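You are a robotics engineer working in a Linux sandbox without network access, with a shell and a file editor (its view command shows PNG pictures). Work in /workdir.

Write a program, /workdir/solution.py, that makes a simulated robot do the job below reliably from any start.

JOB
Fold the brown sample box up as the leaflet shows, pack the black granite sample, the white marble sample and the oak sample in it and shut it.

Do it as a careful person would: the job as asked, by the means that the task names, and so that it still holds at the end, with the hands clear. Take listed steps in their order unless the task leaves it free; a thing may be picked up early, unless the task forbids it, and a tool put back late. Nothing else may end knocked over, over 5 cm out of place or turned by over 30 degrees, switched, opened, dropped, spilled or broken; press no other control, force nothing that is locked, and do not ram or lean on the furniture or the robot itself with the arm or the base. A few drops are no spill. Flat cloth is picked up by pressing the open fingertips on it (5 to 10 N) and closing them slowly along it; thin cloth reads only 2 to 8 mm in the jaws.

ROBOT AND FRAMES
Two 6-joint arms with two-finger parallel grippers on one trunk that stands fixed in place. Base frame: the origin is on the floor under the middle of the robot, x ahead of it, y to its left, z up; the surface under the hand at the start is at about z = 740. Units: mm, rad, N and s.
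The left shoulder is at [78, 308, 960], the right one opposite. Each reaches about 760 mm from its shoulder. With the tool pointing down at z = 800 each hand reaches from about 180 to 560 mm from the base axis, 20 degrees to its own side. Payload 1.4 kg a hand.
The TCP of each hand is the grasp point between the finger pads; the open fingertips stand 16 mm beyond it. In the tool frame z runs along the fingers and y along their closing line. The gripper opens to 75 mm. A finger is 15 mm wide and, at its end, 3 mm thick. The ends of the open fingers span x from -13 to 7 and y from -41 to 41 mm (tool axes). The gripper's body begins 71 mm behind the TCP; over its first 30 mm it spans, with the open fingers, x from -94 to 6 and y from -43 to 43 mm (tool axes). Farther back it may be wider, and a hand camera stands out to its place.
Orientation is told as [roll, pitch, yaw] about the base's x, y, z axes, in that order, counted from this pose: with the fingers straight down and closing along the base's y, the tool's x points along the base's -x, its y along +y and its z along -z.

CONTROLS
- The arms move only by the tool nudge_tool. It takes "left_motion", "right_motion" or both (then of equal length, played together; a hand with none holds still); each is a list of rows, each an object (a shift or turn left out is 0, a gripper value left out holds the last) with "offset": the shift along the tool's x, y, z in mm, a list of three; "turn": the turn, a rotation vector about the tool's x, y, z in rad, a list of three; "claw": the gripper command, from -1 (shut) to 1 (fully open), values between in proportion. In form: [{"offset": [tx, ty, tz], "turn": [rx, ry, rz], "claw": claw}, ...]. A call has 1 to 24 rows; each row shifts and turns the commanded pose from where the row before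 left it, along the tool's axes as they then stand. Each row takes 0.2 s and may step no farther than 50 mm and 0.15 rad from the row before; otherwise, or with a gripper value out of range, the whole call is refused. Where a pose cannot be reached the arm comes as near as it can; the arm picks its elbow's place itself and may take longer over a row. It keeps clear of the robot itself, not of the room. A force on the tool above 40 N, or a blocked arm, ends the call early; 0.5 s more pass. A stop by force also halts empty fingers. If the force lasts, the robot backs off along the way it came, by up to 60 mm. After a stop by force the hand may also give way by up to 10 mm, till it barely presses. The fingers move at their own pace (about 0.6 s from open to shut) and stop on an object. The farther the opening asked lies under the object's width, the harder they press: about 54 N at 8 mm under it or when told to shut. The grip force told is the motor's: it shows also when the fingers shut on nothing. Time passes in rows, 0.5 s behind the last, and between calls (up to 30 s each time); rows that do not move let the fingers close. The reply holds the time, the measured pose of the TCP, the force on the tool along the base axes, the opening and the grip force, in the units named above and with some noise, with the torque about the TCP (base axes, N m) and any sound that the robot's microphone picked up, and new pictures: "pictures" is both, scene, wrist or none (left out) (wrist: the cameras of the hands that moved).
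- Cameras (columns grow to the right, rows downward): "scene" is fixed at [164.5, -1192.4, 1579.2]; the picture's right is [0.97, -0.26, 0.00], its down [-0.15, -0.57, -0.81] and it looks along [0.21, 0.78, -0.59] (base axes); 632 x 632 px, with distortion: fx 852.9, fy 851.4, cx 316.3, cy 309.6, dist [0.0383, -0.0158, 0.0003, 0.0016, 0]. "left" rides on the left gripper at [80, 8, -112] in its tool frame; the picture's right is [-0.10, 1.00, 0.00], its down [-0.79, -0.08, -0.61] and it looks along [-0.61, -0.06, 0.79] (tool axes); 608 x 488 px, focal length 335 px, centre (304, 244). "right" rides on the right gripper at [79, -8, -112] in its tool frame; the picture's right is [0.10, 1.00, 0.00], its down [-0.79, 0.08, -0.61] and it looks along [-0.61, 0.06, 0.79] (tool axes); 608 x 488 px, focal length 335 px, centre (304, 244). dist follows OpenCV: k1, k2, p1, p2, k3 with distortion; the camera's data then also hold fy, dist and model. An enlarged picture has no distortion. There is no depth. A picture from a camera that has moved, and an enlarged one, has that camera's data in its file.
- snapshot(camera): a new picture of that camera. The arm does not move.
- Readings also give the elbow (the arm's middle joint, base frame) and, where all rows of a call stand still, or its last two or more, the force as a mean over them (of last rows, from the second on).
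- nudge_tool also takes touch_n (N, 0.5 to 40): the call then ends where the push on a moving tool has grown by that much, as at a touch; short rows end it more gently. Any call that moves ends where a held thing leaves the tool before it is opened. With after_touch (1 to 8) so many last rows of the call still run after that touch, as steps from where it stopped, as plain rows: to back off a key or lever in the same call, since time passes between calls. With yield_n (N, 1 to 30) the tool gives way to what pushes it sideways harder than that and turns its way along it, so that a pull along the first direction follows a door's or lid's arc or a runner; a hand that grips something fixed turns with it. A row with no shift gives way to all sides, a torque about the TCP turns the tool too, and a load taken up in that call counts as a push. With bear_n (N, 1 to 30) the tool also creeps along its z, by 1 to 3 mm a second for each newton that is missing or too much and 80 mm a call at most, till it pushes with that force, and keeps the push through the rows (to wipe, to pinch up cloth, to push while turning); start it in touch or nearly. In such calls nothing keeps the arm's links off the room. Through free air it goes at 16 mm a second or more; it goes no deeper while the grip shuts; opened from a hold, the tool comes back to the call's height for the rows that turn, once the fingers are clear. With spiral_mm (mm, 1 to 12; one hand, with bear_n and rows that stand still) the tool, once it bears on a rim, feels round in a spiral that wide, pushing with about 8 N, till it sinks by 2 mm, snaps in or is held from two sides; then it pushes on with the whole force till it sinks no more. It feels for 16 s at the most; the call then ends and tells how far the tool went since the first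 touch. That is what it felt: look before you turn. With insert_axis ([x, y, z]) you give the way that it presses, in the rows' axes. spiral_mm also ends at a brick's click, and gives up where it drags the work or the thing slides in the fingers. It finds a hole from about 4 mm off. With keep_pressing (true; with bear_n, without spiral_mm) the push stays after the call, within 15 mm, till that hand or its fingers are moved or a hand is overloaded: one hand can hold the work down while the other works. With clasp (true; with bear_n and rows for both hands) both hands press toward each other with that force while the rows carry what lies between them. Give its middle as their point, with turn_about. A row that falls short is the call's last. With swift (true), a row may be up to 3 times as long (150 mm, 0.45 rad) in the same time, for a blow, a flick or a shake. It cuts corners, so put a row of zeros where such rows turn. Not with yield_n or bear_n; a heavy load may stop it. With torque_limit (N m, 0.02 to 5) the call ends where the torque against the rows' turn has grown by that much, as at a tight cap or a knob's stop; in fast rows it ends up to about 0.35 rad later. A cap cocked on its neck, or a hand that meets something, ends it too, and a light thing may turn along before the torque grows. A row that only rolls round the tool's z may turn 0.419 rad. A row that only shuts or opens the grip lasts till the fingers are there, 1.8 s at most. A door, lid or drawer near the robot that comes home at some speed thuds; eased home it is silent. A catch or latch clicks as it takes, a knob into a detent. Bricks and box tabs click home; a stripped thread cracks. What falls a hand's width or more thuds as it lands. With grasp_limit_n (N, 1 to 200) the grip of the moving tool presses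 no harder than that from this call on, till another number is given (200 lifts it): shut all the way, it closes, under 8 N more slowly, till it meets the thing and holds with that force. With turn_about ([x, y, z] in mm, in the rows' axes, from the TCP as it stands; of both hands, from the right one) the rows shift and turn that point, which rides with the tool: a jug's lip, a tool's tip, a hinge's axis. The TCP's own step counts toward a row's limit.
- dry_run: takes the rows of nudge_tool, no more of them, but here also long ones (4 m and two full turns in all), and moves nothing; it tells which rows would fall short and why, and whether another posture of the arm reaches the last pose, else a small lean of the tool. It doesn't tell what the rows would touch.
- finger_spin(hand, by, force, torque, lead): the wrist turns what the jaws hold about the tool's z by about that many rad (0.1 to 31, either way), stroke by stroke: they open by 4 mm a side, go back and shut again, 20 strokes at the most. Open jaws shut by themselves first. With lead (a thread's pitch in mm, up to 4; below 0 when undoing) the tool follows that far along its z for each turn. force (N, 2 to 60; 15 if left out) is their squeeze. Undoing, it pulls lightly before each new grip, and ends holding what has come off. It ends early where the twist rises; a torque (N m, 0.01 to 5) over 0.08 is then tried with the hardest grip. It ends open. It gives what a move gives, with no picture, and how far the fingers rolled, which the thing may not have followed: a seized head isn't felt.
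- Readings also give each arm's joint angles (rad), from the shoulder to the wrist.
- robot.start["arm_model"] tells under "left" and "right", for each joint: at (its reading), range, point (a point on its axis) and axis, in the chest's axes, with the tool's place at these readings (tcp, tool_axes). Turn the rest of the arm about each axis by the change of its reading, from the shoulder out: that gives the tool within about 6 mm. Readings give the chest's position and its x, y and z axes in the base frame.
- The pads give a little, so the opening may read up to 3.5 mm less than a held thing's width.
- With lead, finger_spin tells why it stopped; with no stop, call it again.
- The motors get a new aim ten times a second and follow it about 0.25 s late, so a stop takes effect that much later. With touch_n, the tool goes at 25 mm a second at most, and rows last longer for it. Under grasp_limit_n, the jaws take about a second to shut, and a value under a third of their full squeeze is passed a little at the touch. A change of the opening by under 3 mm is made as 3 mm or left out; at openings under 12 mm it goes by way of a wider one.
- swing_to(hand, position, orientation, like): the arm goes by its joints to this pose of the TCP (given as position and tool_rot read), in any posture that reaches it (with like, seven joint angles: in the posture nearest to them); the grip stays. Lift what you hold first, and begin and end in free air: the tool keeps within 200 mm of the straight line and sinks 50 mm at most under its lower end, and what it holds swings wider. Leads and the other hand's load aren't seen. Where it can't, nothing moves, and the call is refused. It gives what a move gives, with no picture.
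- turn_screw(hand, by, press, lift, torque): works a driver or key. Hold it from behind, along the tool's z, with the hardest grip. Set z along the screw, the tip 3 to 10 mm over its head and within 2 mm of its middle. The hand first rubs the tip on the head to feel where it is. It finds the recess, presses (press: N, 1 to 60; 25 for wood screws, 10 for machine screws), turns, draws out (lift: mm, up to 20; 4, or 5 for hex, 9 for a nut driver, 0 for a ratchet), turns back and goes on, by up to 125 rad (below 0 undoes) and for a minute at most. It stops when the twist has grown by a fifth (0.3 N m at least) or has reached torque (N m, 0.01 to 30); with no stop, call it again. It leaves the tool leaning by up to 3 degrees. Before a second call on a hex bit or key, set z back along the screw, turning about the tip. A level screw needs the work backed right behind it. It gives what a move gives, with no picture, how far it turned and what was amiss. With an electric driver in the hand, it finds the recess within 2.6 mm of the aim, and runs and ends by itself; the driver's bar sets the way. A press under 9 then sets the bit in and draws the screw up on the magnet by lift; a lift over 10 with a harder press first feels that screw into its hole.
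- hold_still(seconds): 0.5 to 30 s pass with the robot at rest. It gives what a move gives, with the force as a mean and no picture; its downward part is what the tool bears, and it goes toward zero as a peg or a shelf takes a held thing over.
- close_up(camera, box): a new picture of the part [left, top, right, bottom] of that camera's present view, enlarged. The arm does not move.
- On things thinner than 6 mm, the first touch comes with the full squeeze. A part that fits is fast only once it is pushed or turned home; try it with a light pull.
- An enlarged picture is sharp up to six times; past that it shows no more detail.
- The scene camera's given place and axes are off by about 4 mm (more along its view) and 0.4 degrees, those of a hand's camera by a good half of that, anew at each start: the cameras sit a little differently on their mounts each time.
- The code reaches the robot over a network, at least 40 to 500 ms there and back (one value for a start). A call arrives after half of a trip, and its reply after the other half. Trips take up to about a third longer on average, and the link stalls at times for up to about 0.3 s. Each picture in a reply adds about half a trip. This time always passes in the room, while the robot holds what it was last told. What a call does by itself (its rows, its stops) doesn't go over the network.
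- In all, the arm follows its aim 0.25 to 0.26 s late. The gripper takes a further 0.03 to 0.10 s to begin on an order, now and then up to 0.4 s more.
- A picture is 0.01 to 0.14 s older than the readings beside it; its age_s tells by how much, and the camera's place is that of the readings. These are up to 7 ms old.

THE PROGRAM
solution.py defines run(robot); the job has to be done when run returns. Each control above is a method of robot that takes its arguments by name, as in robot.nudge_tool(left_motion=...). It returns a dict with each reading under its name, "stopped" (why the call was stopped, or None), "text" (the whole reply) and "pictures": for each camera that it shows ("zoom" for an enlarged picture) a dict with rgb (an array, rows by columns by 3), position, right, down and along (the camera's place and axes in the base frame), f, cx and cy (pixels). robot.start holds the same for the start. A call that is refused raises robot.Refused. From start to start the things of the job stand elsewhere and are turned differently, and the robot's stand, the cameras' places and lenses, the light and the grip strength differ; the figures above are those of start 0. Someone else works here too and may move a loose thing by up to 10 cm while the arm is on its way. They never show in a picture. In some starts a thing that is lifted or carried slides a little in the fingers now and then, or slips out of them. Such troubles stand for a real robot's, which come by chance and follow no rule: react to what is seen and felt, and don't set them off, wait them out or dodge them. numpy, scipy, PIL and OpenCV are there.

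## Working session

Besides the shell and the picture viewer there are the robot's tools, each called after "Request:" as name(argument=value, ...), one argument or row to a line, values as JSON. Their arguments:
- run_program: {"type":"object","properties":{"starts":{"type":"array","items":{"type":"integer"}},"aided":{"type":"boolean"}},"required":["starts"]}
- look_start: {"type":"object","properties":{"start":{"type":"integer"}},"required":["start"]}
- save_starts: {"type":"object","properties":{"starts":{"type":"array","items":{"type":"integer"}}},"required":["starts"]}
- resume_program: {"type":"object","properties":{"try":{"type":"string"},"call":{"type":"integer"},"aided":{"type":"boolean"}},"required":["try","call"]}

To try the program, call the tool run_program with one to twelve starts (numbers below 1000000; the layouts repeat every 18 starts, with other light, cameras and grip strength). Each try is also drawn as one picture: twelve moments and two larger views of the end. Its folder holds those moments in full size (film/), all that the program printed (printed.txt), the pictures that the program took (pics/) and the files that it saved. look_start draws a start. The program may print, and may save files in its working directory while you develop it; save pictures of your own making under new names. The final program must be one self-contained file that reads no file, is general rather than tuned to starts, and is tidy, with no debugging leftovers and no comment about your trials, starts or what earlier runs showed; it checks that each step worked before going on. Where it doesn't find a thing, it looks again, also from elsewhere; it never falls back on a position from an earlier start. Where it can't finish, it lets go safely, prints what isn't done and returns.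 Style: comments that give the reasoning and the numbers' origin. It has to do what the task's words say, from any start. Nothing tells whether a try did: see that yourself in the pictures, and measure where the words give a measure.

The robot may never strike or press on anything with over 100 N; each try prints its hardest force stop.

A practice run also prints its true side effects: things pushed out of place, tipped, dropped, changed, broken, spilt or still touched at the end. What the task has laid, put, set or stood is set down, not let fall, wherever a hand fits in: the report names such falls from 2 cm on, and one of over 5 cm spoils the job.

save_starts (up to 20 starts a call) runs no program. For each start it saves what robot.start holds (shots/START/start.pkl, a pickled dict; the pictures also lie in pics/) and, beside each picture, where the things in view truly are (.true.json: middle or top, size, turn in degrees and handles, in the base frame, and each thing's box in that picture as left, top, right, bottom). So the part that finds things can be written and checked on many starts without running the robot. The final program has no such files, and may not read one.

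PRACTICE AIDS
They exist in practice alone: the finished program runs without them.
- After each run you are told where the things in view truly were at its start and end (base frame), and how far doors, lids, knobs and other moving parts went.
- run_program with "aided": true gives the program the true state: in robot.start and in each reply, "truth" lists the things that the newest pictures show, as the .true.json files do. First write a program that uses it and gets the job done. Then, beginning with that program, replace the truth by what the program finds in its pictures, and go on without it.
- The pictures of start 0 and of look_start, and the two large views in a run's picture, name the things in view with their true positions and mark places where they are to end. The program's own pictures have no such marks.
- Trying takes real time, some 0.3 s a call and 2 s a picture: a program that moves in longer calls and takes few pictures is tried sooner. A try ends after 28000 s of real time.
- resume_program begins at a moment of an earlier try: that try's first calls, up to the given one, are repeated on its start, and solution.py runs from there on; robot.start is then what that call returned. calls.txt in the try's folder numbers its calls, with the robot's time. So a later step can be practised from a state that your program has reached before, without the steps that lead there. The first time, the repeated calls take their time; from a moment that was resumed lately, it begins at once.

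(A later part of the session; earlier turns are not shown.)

View /workdir/dev/a.png

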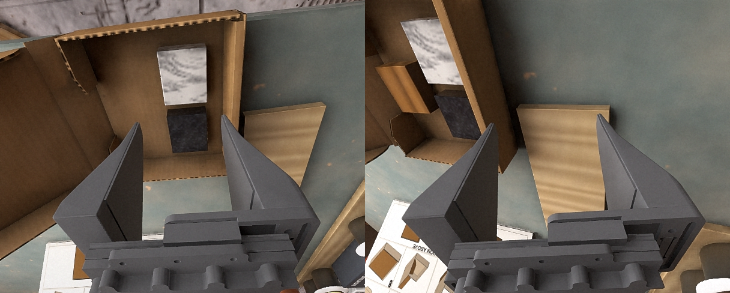

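Request:
resume_program(
  try="082_start139",
  call=266,
)

```text
start 139: the program ran to its end; ended at 509 s after 5 calls; force stops 0; side effects: ws box inner is still touched; picture: runs/083_start139/film.png
truly, at the start (base frame, mm): brown sample box middle [374.0, -187.0, 741.0], turned -164.0 degrees; black granite sample middle [281.0, 143.0, 762.0], turned -47.0 degrees; brown sample box inside top [374.0, -188.0, 743.0], turned -164.0 degrees; white marble sample middle [346.0, 197.0, 762.0], turned -54.0 degrees; oak sample middle [411.0, 251.0, 762.0], turned -48.0 degrees; brown sample box front wall middle [345.0, -85.0, 741.0], turned to -0.0 degrees (shut 90.0, open 0.0); brown sample box right side middle [263.0, -218.0, 741.0], turned to 0.0 degrees (shut 90.0, open 0.0); brown sample box wall top middle [337.0, -60.0, 741.0], turned to -0.0 degrees (shut 90.0, open 0.0); brown sample box back wall middle [402.0, -288.0, 741.0], turned to -0.0 degrees (shut 90.0, open 0.0); brown sample box right front ear middle [233.0, -115.0, 741.0], turned to -0.0 degrees (shut 90.0, open 0.0); brown sample box left side middle [484.0, -155.0, 741.0], turned to 0.0 degrees (shut 90.0, open 0.0); brown sample box inner wall middle [330.0, -34.0, 741.0], turned to 0.0 degrees (shut 90.0, open 0.0); brown sample box right back ear middle [292.0, -319.0, 741.0], turned to 0.0 degrees (shut 90.0, open 0.0); brown sample box left front ear middle [455.0, -52.0, 741.0], turned to -0.0 degrees (shut 90.0, open 0.0); sample board middle [346.0, 197.0, 746.0], turned -50.0 degrees; brown sample box left back ear middle [513.0, -256.0, 741.0], turned to 0.0 degrees (shut 90.0, open 0.0)
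truly, at the end (base frame, mm): brown sample box middle [359.0, -112.0, 742.0], turned 172.0 degrees; black granite sample middle [281.0, 143.0, 762.0], turned -47.0 degrees; brown sample box inside top [359.0, -114.0, 743.0], turned 172.0 degrees; white marble sample middle [346.0, 197.0, 762.0], turned -54.0 degrees; oak sample middle [411.0, 251.0, 762.0], turned -48.0 degrees; brown sample box inner wall middle [382.0, 45.0, 741.0], turned to 0.0 degrees (shut 90.0, open 0.0); brown sample box wall top middle [378.0, 19.0, 741.0], turned to 0.0 degrees (shut 90.0, open 0.0); brown sample box right front ear middle [301.0, -25.0, 772.0], turned to 91.7 degrees (shut 90.0, open 0.0); brown sample box front wall middle [374.0, -8.0, 742.0], turned to -0.0 degrees (shut 90.0, open 0.0); brown sample box left front ear middle [439.0, -43.0, 772.0], turned to 86.4 degrees (shut 90.0, open 0.0); brown sample box right side middle [262.0, -98.0, 764.0], turned to 74.4 degrees (shut 90.0, open 0.0); brown sample box left side middle [456.0, -126.0, 764.0], turned to 75.1 degrees (shut 90.0, open 0.0); sample board middle [346.0, 197.0, 746.0], turned -50.0 degrees; brown sample box right back ear middle [276.0, -178.0, 771.0], turned to 91.6 degrees (shut 90.0, open 0.0); brown sample box left back ear middle [419.0, -200.0, 771.0], turned to 88.2 degrees (shut 90.0, open 0.0); brown sample box back wall middle [344.0, -216.0, 742.0], turned to 0.0 degrees (shut 90.0, open 0.0)
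truly, parts that move: brown sample box front wall turns from 90 (shut) to 0 (open) degrees: -0 at the start, -0 to 0.4 on the way, -0 at the end; brown sample box right side turns from 90 (shut) to 0 (open) degrees: 0 at the start, 0 to 134.4 on the way, 74.4 at the end; brown sample box wall top turns from 90 (shut) to 0 (open) degrees: -0 at the start, -0 to 0.1 on the way, 0 at the end; brown sample box back wall turns from 90 (shut) to 0 (open) degrees: -0 at the start, -0.7 to 0.4 on the way, 0 at the end; brown sample box right front ear turns from 90 (shut) to 0 (open) degrees: -0 at the start, -0.2 to 163 on the way, 91.7 at the end; brown sample box left side turns from 90 (shut) to 0 (open) degrees: 0 at the start, 0 to 137.8 on the way, 75.1 at the end; brown sample box inner wall turns from 90 (shut) to 0 (open) degrees: 0 at the start, -0.1 to 0 on the way, 0 at the end; brown sample box right back ear turns from 90 (shut) to 0 (open) degrees: 0 at the start, -0.2 to 162.9 on the way, 91.6 at the end
left hand out of reach, approached as far as the arm can: row 1 (row 1: the arm would meet the other arm; short by 9.0 mm and 0.017 rad) [428.7, 30.5, 759.5] [-0.08, 0.504, 1.004] 60.1 [304.3, 12.0, 839.9]
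(0, 0, 0) every row is in reach
(0, 0, 40) every row is in reach
(15, 0, 40) every row is in reach
(0, 15, 40) every row is in reach
(15, 0, 0) left hand would fall short: row 1 (row 1: the arm would meet the other arm; short by 15.0 mm and 0.0 rad; no clear posture reaches the last pose from here; it does with the tool turned by [-0.122, -0.
```

```bash
cd /workdir; cp solution_081.py solution.py; sed -n 120,174p src/x_dev.py | cut -c1-210; grep -n -A22 "^def move_to" src/f_survey.py
```

```text
def _(old, *a, **k):
    r = old(*a, **k); log("    stance", r[1], round(r[0])); return r
@wrap("choose")
def _(old, *a, **k):
    r = old(*a, **k); log("    choose", r[1], round(r[0]), r[2]); return r
@wrap("site")
def _(old, rig, box, job, effort, later, *a):
    r = old(rig, box, job, effort, later, *a); log("  site", box.pose, r, [round(j(rig, p[None])[0]) for p in (box.pose, r) for j in [job]], [round(j(rig, r[None])[0]) for j in later]); return r
class Stop(BaseException): pass
@wrap("do_step")
def _(old, rig, steps, *a):
    VIEWS.clear()
    d = {k: v for k, v in rig.__dict__.items() if k not in ("robot", "arms", "box")}
    pickle.dump((d, (rig.box.pose, rig.box.angles), {h: a.__dict__ for h, a in rig.arms.items()}, (Dev.calls, Dev.delta, Dev.truth)), open("c%04d.pkl" % Dev.calls, "wb"))
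    log("STEP", steps[0][0], "call", Dev.calls, "t%.0f" % Dev.t, "setbacks %d" % rig.setbacks * bool(rig.setbacks))
    if Dev.stop and Dev.stop(steps[0][0]): raise Stop
    try: return old(rig, steps, *a)
    except (Failed, Moved, ValueError) as e: log("  FAILED", repr(e), [f.name for f in traceback.extract_tb(e.__traceback__) if f.name[0] not in "_<"]); raise
def load(robot, path):
    d, box, arms, (Dev.calls, Dev.delta, Dev.truth) = pickle.load(open(path, "rb"))
    rig = Rig.__new__(Rig); rig.__dict__.update(d); rig.arms = {}
    for h, a in arms.items():
        rig.arms[h] = Arm.__new__(Arm); rig.arms[h].__dict__.update(a)
    rig.robot, rig.box, rig.loose = robot, Box(*box), {}
    rig.__dict__.setdefault("leaflet", d.get("blocks"))
    if not hasattr(rig, "done"):
        a = rig.box.angles
        rig.done = {n for n in (*SIDES, *EARS, *WINGS) if a[n] > 60} | {n for n in ("top", "flap") if a[n] > 9} | {k + " sample" for k in rig.packed}
        rig.done |= {"upright " + n for n in SIDES if a[n] > 79}
        rig.done |= {"back wall"} if a["back"] > 20 else set()
    return rig
def dev_run(robot, checkpoints=()):
    t = time.time(); take_truth(robot.start)
    try:
        if robot.start.get("t", 1) > 0:
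            path = min(("/workdir/runs/%s/c%04d.pkl" % c for c in checkpoints), key=lambda p: mismatch(robot, p))
            Dev.rig = rig = load(robot, path)
        else:
            Dev.rig = rig = Rig(robot)
            try: survey(rig)
            finally: keep("survey", rig, VIEWS)
        work(rig)
        finish(rig)
        log("DONE"); print("DONE")
    except Stop: print("stopped")
    except Exception as e:
        log(traceback.format_exc()); print("ERROR", repr(e))
    log("END real %.0f sim %.0f cpu %.0f" % (time.time() - t, Dev.t, time.process_time()))
def mismatch(robot, path):
    arms = pickle.load(open(path, "rb"))[2]
    for h, pic in robot.start.get("pictures", {}).items():
        if h in arms:
            a = Arm.__new__(Arm); a.__dict__.update(arms[h]); p, R = a.fk(a.q)
            return np.linalg.norm(p + R @ a.cam_p - pic["position"])
    return sum(np.abs(A(robot.start[h + "_joint angles"])[JOINTS] - arms[h]["q"]).sum() for h in HANDS)
15:def move_to(rig, h, q, claw, blocks, rest=1, stay=False):
16-    """Take an arm to a posture; the other arm makes room first if it is in the way, unless it is to stay."""
17-    withdraw(rig, h)
18-    if not stay and rig.gap(h, np.linspace(rig.arms[h].aim, q, 9)[2:], 75, fixed=False).min() < 15:
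19-        if np.abs(rig.arms[other(h)].aim - rest_pose(rig, other(h))).max() > 0.1:
20-            park(rig, other(h), blocks)
21-    rig.travel(h, q, claw, blocks, rest)
22-
23-
24-def look_from(rig, h, postures, blocks=()):
25-    """A picture (in a list) from the first of these postures to which there is a way."""
26-    for q in postures:
27-        try:
28-            move_to(rig, h, q, 1.0, blocks, rest=2)
29-        except Failed:
30-            continue
31-        return [View(rig, h)]
32-    return []
33-
34-
35-def high_views(rig, h, aside):
36-    """Four pictures from shoulder height that cover the table in front of an arm and inward of it."""
37-    arm, views = rig.arms[h], []
```

```bash
cd /workdir && cmp solution.py solution_081.py && echo same && wc -l src/*.py
```

```text
same
    96 src/a_geo.py
   196 src/b_arm.py
   195 src/c_rig.py
    80 src/d_box.py
   246 src/e_vis.py
   163 src/f_survey.py
   162 src/g_room.py
   137 src/h_track.py
   103 src/k_stance.py
   103 src/l_site.py
   562 src/m_moves.py
   136 src/n_pack.py
   155 src/w_flow.py
   174 src/x_dev.py
  2508 total
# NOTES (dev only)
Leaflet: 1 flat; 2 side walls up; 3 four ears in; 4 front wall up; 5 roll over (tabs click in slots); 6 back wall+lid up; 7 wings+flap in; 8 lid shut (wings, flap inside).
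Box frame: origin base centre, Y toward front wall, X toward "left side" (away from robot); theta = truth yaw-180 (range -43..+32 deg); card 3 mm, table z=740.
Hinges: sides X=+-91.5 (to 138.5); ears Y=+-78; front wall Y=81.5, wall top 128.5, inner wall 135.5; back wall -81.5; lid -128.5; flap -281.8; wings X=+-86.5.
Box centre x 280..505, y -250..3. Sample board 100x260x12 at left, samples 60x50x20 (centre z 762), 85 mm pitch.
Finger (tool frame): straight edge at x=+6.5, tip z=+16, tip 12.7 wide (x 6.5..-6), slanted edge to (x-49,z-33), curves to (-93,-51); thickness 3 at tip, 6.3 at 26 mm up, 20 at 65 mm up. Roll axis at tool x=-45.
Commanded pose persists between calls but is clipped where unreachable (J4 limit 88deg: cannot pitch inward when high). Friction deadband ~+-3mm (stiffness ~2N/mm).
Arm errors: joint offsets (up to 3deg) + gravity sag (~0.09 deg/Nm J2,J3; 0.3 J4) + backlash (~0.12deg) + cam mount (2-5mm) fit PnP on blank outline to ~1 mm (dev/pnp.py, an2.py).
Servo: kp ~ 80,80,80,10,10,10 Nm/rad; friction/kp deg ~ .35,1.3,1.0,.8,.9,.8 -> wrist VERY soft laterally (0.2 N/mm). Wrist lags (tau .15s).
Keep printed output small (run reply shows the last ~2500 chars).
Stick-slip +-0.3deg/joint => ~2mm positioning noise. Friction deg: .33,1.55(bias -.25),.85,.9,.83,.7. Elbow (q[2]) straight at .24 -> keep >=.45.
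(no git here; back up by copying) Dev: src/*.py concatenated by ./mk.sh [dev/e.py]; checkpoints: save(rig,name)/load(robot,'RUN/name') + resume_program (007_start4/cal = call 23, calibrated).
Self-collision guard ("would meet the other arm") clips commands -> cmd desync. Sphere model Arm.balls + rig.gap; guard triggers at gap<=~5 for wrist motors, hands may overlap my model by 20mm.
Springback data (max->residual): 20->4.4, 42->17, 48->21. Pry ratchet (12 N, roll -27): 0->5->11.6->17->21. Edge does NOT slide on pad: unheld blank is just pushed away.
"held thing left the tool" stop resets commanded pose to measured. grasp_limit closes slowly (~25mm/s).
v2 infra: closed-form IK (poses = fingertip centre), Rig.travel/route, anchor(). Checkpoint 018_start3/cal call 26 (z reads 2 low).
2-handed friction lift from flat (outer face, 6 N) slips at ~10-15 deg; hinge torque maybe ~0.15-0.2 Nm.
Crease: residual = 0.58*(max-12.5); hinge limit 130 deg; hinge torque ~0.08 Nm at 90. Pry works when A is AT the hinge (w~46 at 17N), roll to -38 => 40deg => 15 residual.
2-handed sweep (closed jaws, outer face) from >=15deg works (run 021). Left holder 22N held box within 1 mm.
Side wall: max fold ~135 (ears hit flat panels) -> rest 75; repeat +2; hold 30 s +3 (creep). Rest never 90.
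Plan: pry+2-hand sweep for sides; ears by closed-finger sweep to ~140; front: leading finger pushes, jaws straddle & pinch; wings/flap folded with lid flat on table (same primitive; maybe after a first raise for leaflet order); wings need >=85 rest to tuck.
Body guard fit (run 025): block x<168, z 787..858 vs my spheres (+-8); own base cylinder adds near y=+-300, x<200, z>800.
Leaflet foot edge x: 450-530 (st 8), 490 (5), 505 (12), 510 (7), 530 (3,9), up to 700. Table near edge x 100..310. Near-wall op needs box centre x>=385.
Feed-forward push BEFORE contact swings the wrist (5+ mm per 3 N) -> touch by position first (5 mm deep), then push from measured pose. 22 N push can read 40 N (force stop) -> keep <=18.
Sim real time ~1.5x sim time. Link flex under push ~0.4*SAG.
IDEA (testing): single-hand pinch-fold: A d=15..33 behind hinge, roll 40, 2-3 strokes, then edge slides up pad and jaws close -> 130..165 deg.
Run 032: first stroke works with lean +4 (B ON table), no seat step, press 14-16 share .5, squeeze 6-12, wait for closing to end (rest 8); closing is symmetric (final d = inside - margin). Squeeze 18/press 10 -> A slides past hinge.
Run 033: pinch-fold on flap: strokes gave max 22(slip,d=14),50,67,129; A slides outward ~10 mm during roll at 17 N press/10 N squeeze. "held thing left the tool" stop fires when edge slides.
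Run 034: SINGLE-HAND stroke() WORKS: flap 2 strokes -> 141 (rest 78); side 3 strokes -> 135 (rest 72). Edge slides on pad when rel angle >~34 (mu~0.6). First stroke needs tilt<=10..15 (far edge x<=500). ckpt 034_start16/farside call 101.
Run 035: flap reaches >=160 (d=36 too big: B slips past edge -> use d<=30). Ear sweep works (138-153 -> rest 75-84) but lowers side rest by ~8 and can jam if side is pushed past 90 (push far out/low). A stop seems to reset BOTH hands' commands.
```

```bash
cd /workdir && cat src/w_flow.py
```

```text
# ---------------------------------------------------------------- the job
def look_round(rig, aside):
    """Find the blank from on high and calibrate the arms on it. Gives the high views and all views, if they agree."""
    high = {}
    for h in HANDS[::-1]:
        arm = rig.arms[h]
        arm.cal, arm.cast = 0 * arm.cal, 0 * arm.cast
        high[h] = high_views(rig, h, aside)
        if not high[h]:
            return None
        arm.cast = colour_cast(high[h])
        for view in high[h]:
            view.place()
    overview = high["left"] + high["right"]
    box = find_blank(overview)
    if box is None:
        return None
    views = overview + [view for h in HANDS for view in close_views(rig, h, box, high[h])]
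    for rough in (True, False):
        box, fitting = calibrate(rig, views, box, rough)
    rig.box = box
    return (overview, views) if all(sum(view.arm.name == h for view in fitting) >= 7 for h in HANDS) else None


def survey(rig):
    """Find the blank, the leaflet, the free part of the table and the samples; a sample not found here is sought when it is its
    turn.
    """
    found = next(filter(None, (look_round(rig, aside) for aside in (0, -15, 15, -35))), None)
    if not found:
        raise Failed("the flat box isn't to be seen")
    overview, views = found
    rig.leaflet = find_leaflet(views)
    map_table(rig, views, rig.box)
    rig.lost_at = rig.box.o
    for kind in SAMPLES:
        places = around(rig.lost_at, 280) if rig.samples else GRID[(rig.clear < 20) & (rig.firm > -50)][::2, :2]
        pose = find_sample(overview, kind, places) if len(places) else None
        if pose is not None:
            rig.samples[kind], rig.lost_at = pose, A([*pose[:2], TABLE])


def open_steps(rig):
    """What is still to do: (what, where it can be done, the move and its arguments).

    The order is the leaflet's, but the lid's wings and flap are creased while the lid still has the table under it.
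    """
    # The ears stop a side wall at 138 degrees; held there for 12 s, it rests at about 81.
    steps = [(side, stroke_job(side), stroke, side, 160, 12, 79) for side in SIDES]
    steps += [(ear, EARS_JOB, fold_ear, ear) for ear in EARS]
    steps += [("upright near side", upright_job("near side"), set_upright, "near side")]
    # A first bend in the top of the front wall lifts the inner wall's edge enough for a fingertip.
    steps += [("top", stroke_job("top"), stroke, "top", 90, 1, 12.5)]
    steps += [("upright far side", upright_job("far side"), set_upright, "far side")]
    steps = [step for step in steps if "back ear" in step[0]] if rig.clicked else steps + [("front wall", ROLL_JOB, roll_front)]
    # The wings must rest square to go down inside the side walls. The flap is only half folded: its spring against the front wall
    # is what holds the lid shut.
    steps += [(wing, stroke_job(wing), stroke, wing, 158, 8, 84.5) for wing in WINGS]
    steps += [("flap", stroke_job("flap"), stroke, "flap", 90, 1, 22)]
    steps += [("inspection", anywhere, inspect)]
    steps += [("back wall", lambda *at: LID_JOB(*at) + pack_job()(*at), raise_lid)]
    steps += [(kind + " sample", pack_job(), pack, kind) for kind in SAMPLES]
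    steps += [("lid", LID_JOB, shut_lid)]
    done = rig.done | {"upright " + side for side in SIDES if rig.box.angles[side] > 78.5}
    return [step for step in steps if step[0] not in done]


def do_step(rig, steps, moves):
    """The first of the steps, or the move of the box that it needs first. Tells whether it was such a move."""
    what, where, move, *arguments = steps[0]
    box, stuck = rig.box, rig.setbacks % 4 == 3 and not moves
    doing, goal = move(rig, box, *arguments), box.pose
    cost = next(doing)
    # The box is moved if its place is poor or the step keeps failing there, twice in a row at most, and no more once the lid is
    # up.
    if (where(rig, box.pose[None])[0] > 10 or cost > 45 or stuck) and moves < 2 and "back wall" not in rig.done:
        later = list(dict.fromkeys(step[1] for step in steps if step[1] != anywhere))[1:4]
        goal = site(rig, box, where, lambda b: next(move(rig, b, *arguments)), later, max(box.angles.values()) > 65, stuck)
    shifting = (goal != box.pose).any()
    if shifting:
        doing = carry(rig, box, goal)
        cost = next(doing)
    if cost > AWKWARD * (1 + rig.setbacks / 2):
        raise Failed("it is out of reach")
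    next(doing, None)
    return shifting


def let_go(rig):
    """Take the push off both hands before the jaws open, or a finger that slips off would strike the table."""
    low = {h: arm for h, arm in rig.arms.items() if arm.height() < 70}
    for h, arm in low.items():
        if not arm.synced:
            rig.anchor(h)
    for h, arm in sorted(low.items(), key=lambda item: -item[1].height()):
        rig.play({h: [(arm.ik(*arm.true())[0], claw_of(min(75, arm.width)), None)]}, rest=2)
        rig.play({h: [(arm.aim, claw_of(min(75, arm.width + 22)), None)]}, rest=2, grasp_limit_n=200)
        withdraw(rig, h, 120)


PATIENCE = 12  # tries of one step without any gain


def work(rig):
    """Do the open steps one by one. After a mishap, let go and look at the box before anything else."""
    upset, moves, setbacks, furthest = False, 0, collections.Counter(), collections.Counter()
    while steps := open_steps(rig):
        what = steps[0][0]
        rig.setbacks = setbacks[what]
        if rig.setbacks == PATIENCE:
            raise Failed("%d tries in a row failed" % PATIENCE)
        try:
            if upset:
                let_go(rig)
                look(rig, rig.box, rig.loose, HANDS)
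                upset = False
                continue
            if do_step(rig, steps, moves):
                moves += 1
                continue
        except Moved:
            pass
        except (Failed, ValueError, cv2.error) as trouble:  # the last two: a fit or a plan that finds nothing to work on
            print("%s: %s" % (what, trouble))
            upset = True
        gained = what in rig.done or rig.box.angles.get(what, 0) > furthest[what] + 6
        if gained:
            furthest[what] = rig.box.angles.get(what, 0)
        setbacks[what], moves = 0 if gained else setbacks[what] + 1, 0


def finish(rig):
    """Let go and take both hands clear of the table."""
    for _ in range(3):
        try:
            let_go(rig)
            for h in HANDS:
                park(rig, h, rig.box.blocks() if rig.box else [])
            return
        except Failed as trouble:
            print("drawing back: %s" % trouble)


def run(robot):
    rig = Rig(robot)
    try:
        survey(rig)
        work(rig)
        print("The box is folded, packed and shut.")
    except Exception as trouble:  # whatever it was, the hands must not stay on the box
        undone = [step[0] for step in open_steps(rig)] if rig.box else ["all of it"]
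        print("Gave up: %s. Not done: %s." % (trouble, ", ".join(undone)))
    finish(rig)
```

```bash
cd /workdir && cat src/a_geo.py src/b_arm.py
```

```text
"""Fold the sample box, pack the three samples and shut it.

The leaflet's folds are: side walls up, four ears in, front wall up and rolled over the front ears till its tabs click,
back wall and lid up, the lid's wings and flap in, lid down. Three facts shape the program:

- The arms' readings are degrees off and the joints are soft. So the arms are first calibrated on the flat blank, whose
  outline is known, and every command has friction and the wanted push added to it.
- A crease keeps only about 0.6 of what it is bent beyond 12.5 degrees. So each one is folded far past square.
- The box is light and slides, and someone may move things. So a jointed model of it is fitted to the hand cameras'
  pictures before and after each move, and a step is repeated till it is seen to be done.

Lengths are in mm, forces in N, joint angles in rad and all other angles in degrees.
"""
import collections
import math
import re

import cv2
import numpy as np
from scipy.ndimage import map_coordinates
from scipy.optimize import least_squares
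from scipy.spatial.transform import Rotation

A = np.array
DOWN = np.diag([-1.0, 1.0, -1.0])  # the tool's axes with the fingers straight down
HANDS = ("left", "right")
EX, EY, EZ = np.eye(3)


def rv(v):
    """Rotation matrix of a rotation vector."""
    x, y, z = v
    a = math.sqrt(x * x + y * y + z * z)
    if a < 1e-12:
        return np.eye(3)
    K = A([[0, -z, y], [z, 0, -x], [-y, x, 0]]) / a
    return np.eye(3) + math.sin(a) * K + (1 - math.cos(a)) * K @ K


def logr(R):
    """Rotation vector of a rotation matrix."""
    w = A([R[2, 1] - R[1, 2], R[0, 2] - R[2, 0], R[1, 0] - R[0, 1]]) / 2
    s, c = math.sqrt(w @ w), (R[0, 0] + R[1, 1] + R[2, 2] - 1) / 2
    if c < -0.99:
        return Rotation.from_matrix(R).as_rotvec()
    return w if s < 1e-9 else w * math.atan2(s, c) / s


def Rx(deg):
    return rv(EX * math.radians(deg))


def Ry(deg):
    return rv(EY * math.radians(deg))


def Rz(deg):
    return rv(EZ * math.radians(deg))


def from_rpy(rpy):
    return Rotation.from_euler("xyz", rpy).as_matrix() @ DOWN


def to_rpy(R):
    return Rotation.from_matrix(R @ DOWN).as_euler("xyz")


def unit(v):
    return v / (np.linalg.norm(v, axis=-1, keepdims=True) + 1e-12)


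def sind(deg):
    return math.sin(math.radians(deg))


def cosd(deg):
    return math.cos(math.radians(deg))


def dot(a, b):
    return (a * b).sum(-1)


def cross(a, b):
    return a[..., [1, 2, 0]] * b[..., [2, 0, 1]] - a[..., [2, 0, 1]] * b[..., [1, 2, 0]]


def rots(axis, deg):
    """A stack of rotation matrices."""
    return Rotation.from_rotvec(np.radians(deg)[..., None] * axis).as_matrix()


def pose_grid(*ranges):
    """All combinations of the ranges, one a row."""
    return np.stack(np.meshgrid(*ranges, indexing="ij"), -1).reshape(-1, len(ranges)).astype(float)


# ---------------------------------------------------------------- one arm
JOINTS = [0, 1, 3, 4, 5, 6]  # the third reading is a dummy
# Link lengths, from robot.start["arm_model"] turned to all-zero readings.
SHOULDER_OUT, SHOULDER_Z, UPPER, FORE, FORE_BEND, WRIST = 20.0, 960.0, 264.0, 252.24, 0.2402, 74.0
ROLL_OFFSET, HAND = 44.0, 182.3
TIP = 16.0  # the fingertips beyond the TCP
# This arm's joints act as springs (N m a rad) with dry friction, which grows with the torque that they bear. Friction
# and droop are given as the angle by which a joint at rest trails its command.
KP = A([80, 80, 80, 10, 10, 10.0])
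STICK = np.radians([0.35, 0.5, 0.45, 0.8, 0.8, 0.75])
STICK_PER_NM = np.radians([0, 0.09, 0.09, 0.38, 0.2, 0])
DROOP = np.radians([0, -0.1, 0, 0, 0, 0])
# What the motors' readings don't show but the hand cameras do: play in the gears, and sag for each N m.
BACKLASH = np.radians([0.14, 0.05, 0.04, 0.06, 0.10, 0.09])
SAG = np.radians([0, 0.08, 0.1, 0.25, 0.3, 0.1])
MASS = A([1.5, 1.0, 0.45, 0.4, 0.8])  # kg, estimated from the links' size; calibrate() scales the sag that they give
# The arm as spheres (x, y, z from the fingertips in the tool's axes, radius), sized from pictures of it.
LINK_RADII = A([36.0] * 5 + [46] + [40] + [35] * 5 + [45] + [38, 36, 36])
HAND_BALLS = A([[-44, 0, -181, 34], [-44, 0, -151, 30], [-44, 0, -121, 30]]
               + [[x, y, -94, 13] for x in (-84, -45, -4) for y in (-31, 0, 31)]
               + [[5, 3, -133, 10], [30, 5, -132, 8], [55, 7, -131, 8], [84, 8, -133, 18]], float)
FINGER_BALLS = A([[0, 1, -4, 4], [-4, 2, -16, 8], [-12, 3, -36, 13], [-6, 8, -64, 13], [-36, 8, -60, 14], [-62, 9, -73, 11],
                  [-84, 9, -76, 10]], float)


class Arm:
    """Kinematics; poses are those of the point midway between the fingertips. All of it takes stacks of poses."""

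    def __init__(self, name, start):
        self.name, self.side = name, 1 if name == "left" else -1
        self.base = A([60.0, 300.0 * self.side, SHOULDER_Z])
        self.lim = A(start["arm_model"][name]["range"])[JOINTS]
        self.lim[2, 0] = 0.45  # the elbow is straight at FORE_BEND and could flip there
        cam = start["pictures"][name]
        R = from_rpy(start[name + "_tool_rot"])
        self.cam_p = R.T @ (cam["position"] - A(start[name + "_position"])) - TIP * EZ
        U, _, V = np.linalg.svd(R.T @ np.c_[cam["right"], cam["down"], cam["along"]])
        self.cam_R, self.f, self.centre = U @ V, cam["f"], A([cam["cx"], cam["cy"]])
        self.shape = cam["rgb"].shape[:2]
        # cal: 6 joint offsets, the camera's shift and turn, 3 factors of sag, the stand's shift and turn. cast: see
        # colour_cast().
        self.cal, self.cast = np.zeros(21), np.zeros(2)
        self.lag = np.zeros(6)  # where each joint stands within its play
        self.q = A(start["arm_model"][name]["at"])[JOINTS]
        self.claw = 1.0
        self.read(start)
        self.resync()

    def resync(self):
        """Start afresh from the readings, as the robot does after a stop. aim is where the joints are wanted, cmd what they are
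        told.
        """
        self.cmd, self.aim, self.way, self.flex = self.q.copy(), self.q.copy(), np.zeros(6), np.zeros(6)
        self.trim = np.zeros((2, 6))
        self.synced, self.push = False, None

    def chain(self, q):
        """Tip, tool axes, and each joint's point and axis."""
        s = -self.side
        q = [q[..., i, None] for i in range(6)]
        out = np.cos(s * q[0]) * EX + np.sin(s * q[0]) * EY
        ey = np.cos(s * q[0]) * EY - np.sin(s * q[0]) * EX

        def way(a):
            return out * np.sin(a) + EZ * np.cos(a)
        pitch = q[1] + q[2] + q[3]
        P1 = self.base + SHOULDER_OUT * out
        P2 = P1 + UPPER * way(q[1])
        P3 = P2 + FORE * way(q[1] + q[2] - FORE_BEND)
        P4 = P3 + WRIST * way(pitch)
        ex = way(pitch + math.pi / 2)
        z = s * np.cos(q[4]) * ey + np.sin(q[4]) * way(pitch)
        x = ex * np.cos(q[5]) + s * cross(z, ex) * np.sin(q[5])
        return (P4 + ROLL_OFFSET * x + HAND * z, np.stack([x, cross(z, x), z], -1),
                np.stack([self.base + 0 * out, P1, P2, P3, P4, P4], -2), np.stack([s * EZ + 0 * out, ey, ey, ey, s * ex, s * z], -2))

    def fk(self, q):
        return self.chain(q)[:2]

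    def jac(self, q):
        p, R, P, W = self.chain(q)
        return np.vstack([cross(W, p - P).T, W.T])

    def weight(self, q):
        """The torques (N m) of the links' weight."""
        p, R, P, W = self.chain(q)
        com = np.concatenate([(P[..., 1:5, :] + P[..., 2:6, :]) / 2, (p + R @ [-44, 0, -116])[..., None, :]], -2)
        above = np.triu(np.ones((6, 6)))[:, 1:] * MASS * 9.81e-3
        d = above @ com - above.sum(1)[:, None] * P
        return W[..., 1] * d[..., 0] - W[..., 0] * d[..., 1]

    def bend(self, q, cal=None):
        """What the true joint angles have over the read ones: offsets, and sag under the links' weight."""
        cal = self.cal if cal is None else cal
        return cal[:6] + SAG * self.weight(q) * (1 + cal[[12, 12, 13, 14, 14, 14]])

    def true(self, q=None, cal=None):
        """The pose that the fingertips truly have at these readings, or now."""
        q = self.q + self.lag - self.flex if q is None else q
        cal = self.cal if cal is None else cal
        p, R = self.fk(q + self.bend(q, cal))
        stand = rv(cal[18:])
        return self.base + cal[15:18] + (p - self.base) @ stand.T, stand @ R

    def camera(self, p, R, cal=None):
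        cal = self.cal if cal is None else cal
        return p + R @ (self.cam_p + cal[6:9]), R @ rv(cal[9:12]) @ self.cam_R

    def ik(self, p, R):
        """Joint readings that truly give this pose, and how far (rad) they keep from their limits (below 0: out of reach)."""
        s, stand = -self.side, rv(self.cal[18:])
        x, z = R[..., 0] @ stand, R[..., 2] @ stand
        w = (p - self.base - self.cal[15:18]) @ stand - ROLL_OFFSET * x - HAND * z
        az = np.arctan2(w[..., 1], w[..., 0])[..., None]
        out, ey = np.cos(az) * EX + np.sin(az) * EY, np.cos(az) * EY - np.sin(az) * EX
        pitch = np.arctan2(dot(z, out), z[..., 2]) % (2 * math.pi)
        ex = out * np.cos(pitch)[..., None] - EZ * np.sin(pitch)[..., None]
        r, h = dot(w, out) - SHOULDER_OUT - WRIST * np.sin(pitch), w[..., 2] - WRIST * np.cos(pitch)
        c = (r * r + h * h - UPPER ** 2 - FORE ** 2) / (2 * UPPER * FORE)
        elbow = np.arccos(np.clip(c, -1, 1))
        q1 = np.arctan2(r, h) - np.arctan2(FORE * np.sin(elbow), UPPER + FORE * np.cos(elbow))
        q = np.stack([s * az[..., 0], q1, elbow + FORE_BEND, pitch - q1 - elbow - FORE_BEND,
                      np.arccos(np.clip(s * dot(z, ey), -1, 1)), np.arctan2(s * dot(cross(z, ex), x), dot(ex, x))], -1)
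        q = q - self.bend(q - self.cal[:6])
        return q, np.minimum(q - self.lim[:, 0], self.lim[:, 1] - q).min(-1) - np.maximum(c - 1, 0)

    def balls(self, q, width):
        """The arm as spheres (centres, radii): links, wrist motors, gripper, camera, fingers."""
        p, R, P, W = self.chain(q)
        P = [P[..., i, None, :] for i in range(6)]
        fore, t = P[3] - P[2], np.linspace(0, 1, 7)[:, None]
        knee = P[3] - 245 / FORE * (fore * math.cos(FORE_BEND) + cross(W[..., 2, None, :], fore) * math.sin(FORE_BEND))
        motor = W[..., 4, None, :] * self.side
        finger = FINGER_BALLS + [0, width / 2, 0, 0]
        hand = np.vstack([HAND_BALLS * [1, self.side, 1, 1], finger, finger * [1, -1, 1, 1]])
        C = np.concatenate([P[1] + t[1:] * (P[2] - P[1]), knee + t * (P[3] - knee), (P[3] + P[4]) / 2 + 20 * motor,
                            P[4] + 39 * motor, P[4] + 64 * motor, hand[:, :3] @ np.swapaxes(R, -1, -2) + p[..., None, :]], -2)
        return C, np.r_[LINK_RADII, hand[:, 3]]

    def read(self, reply):
        """Take over the readings of a reply."""
        # The pose is told more finely than the joint angles, so it refines them.
        q = A(reply[self.name + "_joint angles"])[JOINTS]
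        p, R = self.fk(q)
        told = from_rpy(reply[self.name + "_tool_rot"])
        w = A([1, 1, 1, 500, 500, 500.0]) / 0.25
        e = np.r_[A(reply[self.name + "_position"]) + TIP * told[:, 2] - p, logr(told @ R.T)] * w
        J = self.jac(q) * w[:, None]
        q = q + np.linalg.solve(J.T @ J + np.eye(6) / 0.001 ** 2, J.T @ e)
        self.lag = np.clip(self.lag - (q - self.q), -BACKLASH, BACKLASH)
        self.q = q
        self.width = reply[self.name + "_grip_width"]
        self.grip = reply[self.name + "_finger_force"]
        self.force = A(reply[self.name + "_wrist_force"])

    def tip(self):
        return self.true()[0]

    def height(self):
        return self.tip()[2] - TABLE

    def load(self, q, push):
        """Joint torques (N m) with which the tip pushes so (N, and N mm)."""
        return np.zeros(6) if push is None else self.jac(q)[:len(push)].T @ push * 1e-3

    def pressing(self, q, force):
        """The joint command with which the tip presses down so hard at q: it is what the robot checks for collisions."""
        p, R, P, W = self.chain(q)
        return q - force * 1e-3 * cross(W, p[..., None, :] - P)[..., 2] / KP

    def command(self, q, push):
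        """Joint command that brings the joints to q against their friction while the tip pushes."""
        torque = self.load(q, push)
        flex = 0.4 * SAG * torque  # the links give under a push, though less than under their own weight
        # Friction opposes the way a joint last went; 0.06 degrees the other way count as a reversal.
        self.way = np.clip(self.way + (q + flex - self.aim - self.flex) / np.radians(0.06), -1, 1)
        self.aim, self.flex = q, flex
        stick = STICK + STICK_PER_NM * np.abs(torque - self.weight(q))
        trim = (self.trim[0] * (1 - self.way) + self.trim[1] * (1 + self.way)) / 2
        cmd = q + flex + self.way * stick + trim + DROOP + torque / KP
        return np.clip(cmd, self.lim[:, 0] - [0, 0, 0.12, 0, 0, 0] + 0.01, self.lim[:, 1] - 0.01)

    def rows(self, q, claw):
        """The rows of nudge_tool that lead from each of these joint commands to the next."""
        p, R = self.fk(q)
        p = p - TIP * R[..., 2]
        return [{"offset": ((p[k + 1] - p[k]) @ R[k]).tolist(), "turn": logr(R[k].T @ R[k + 1]).tolist(), "claw": float(claw)}
                for k in range(len(q) - 1)]

    def learn(self):
        """At rest in free air: what a joint lacks of its aim it will lack again nearby, when it goes the same way."""
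        lack = np.clip(self.aim - self.q, -0.015, 0.015)
        self.trim += np.outer([1, 1], lack) * np.where(np.outer([-1, 1], self.way) > -0.5, 1, 0.3)
        self.aim = self.aim - lack
```

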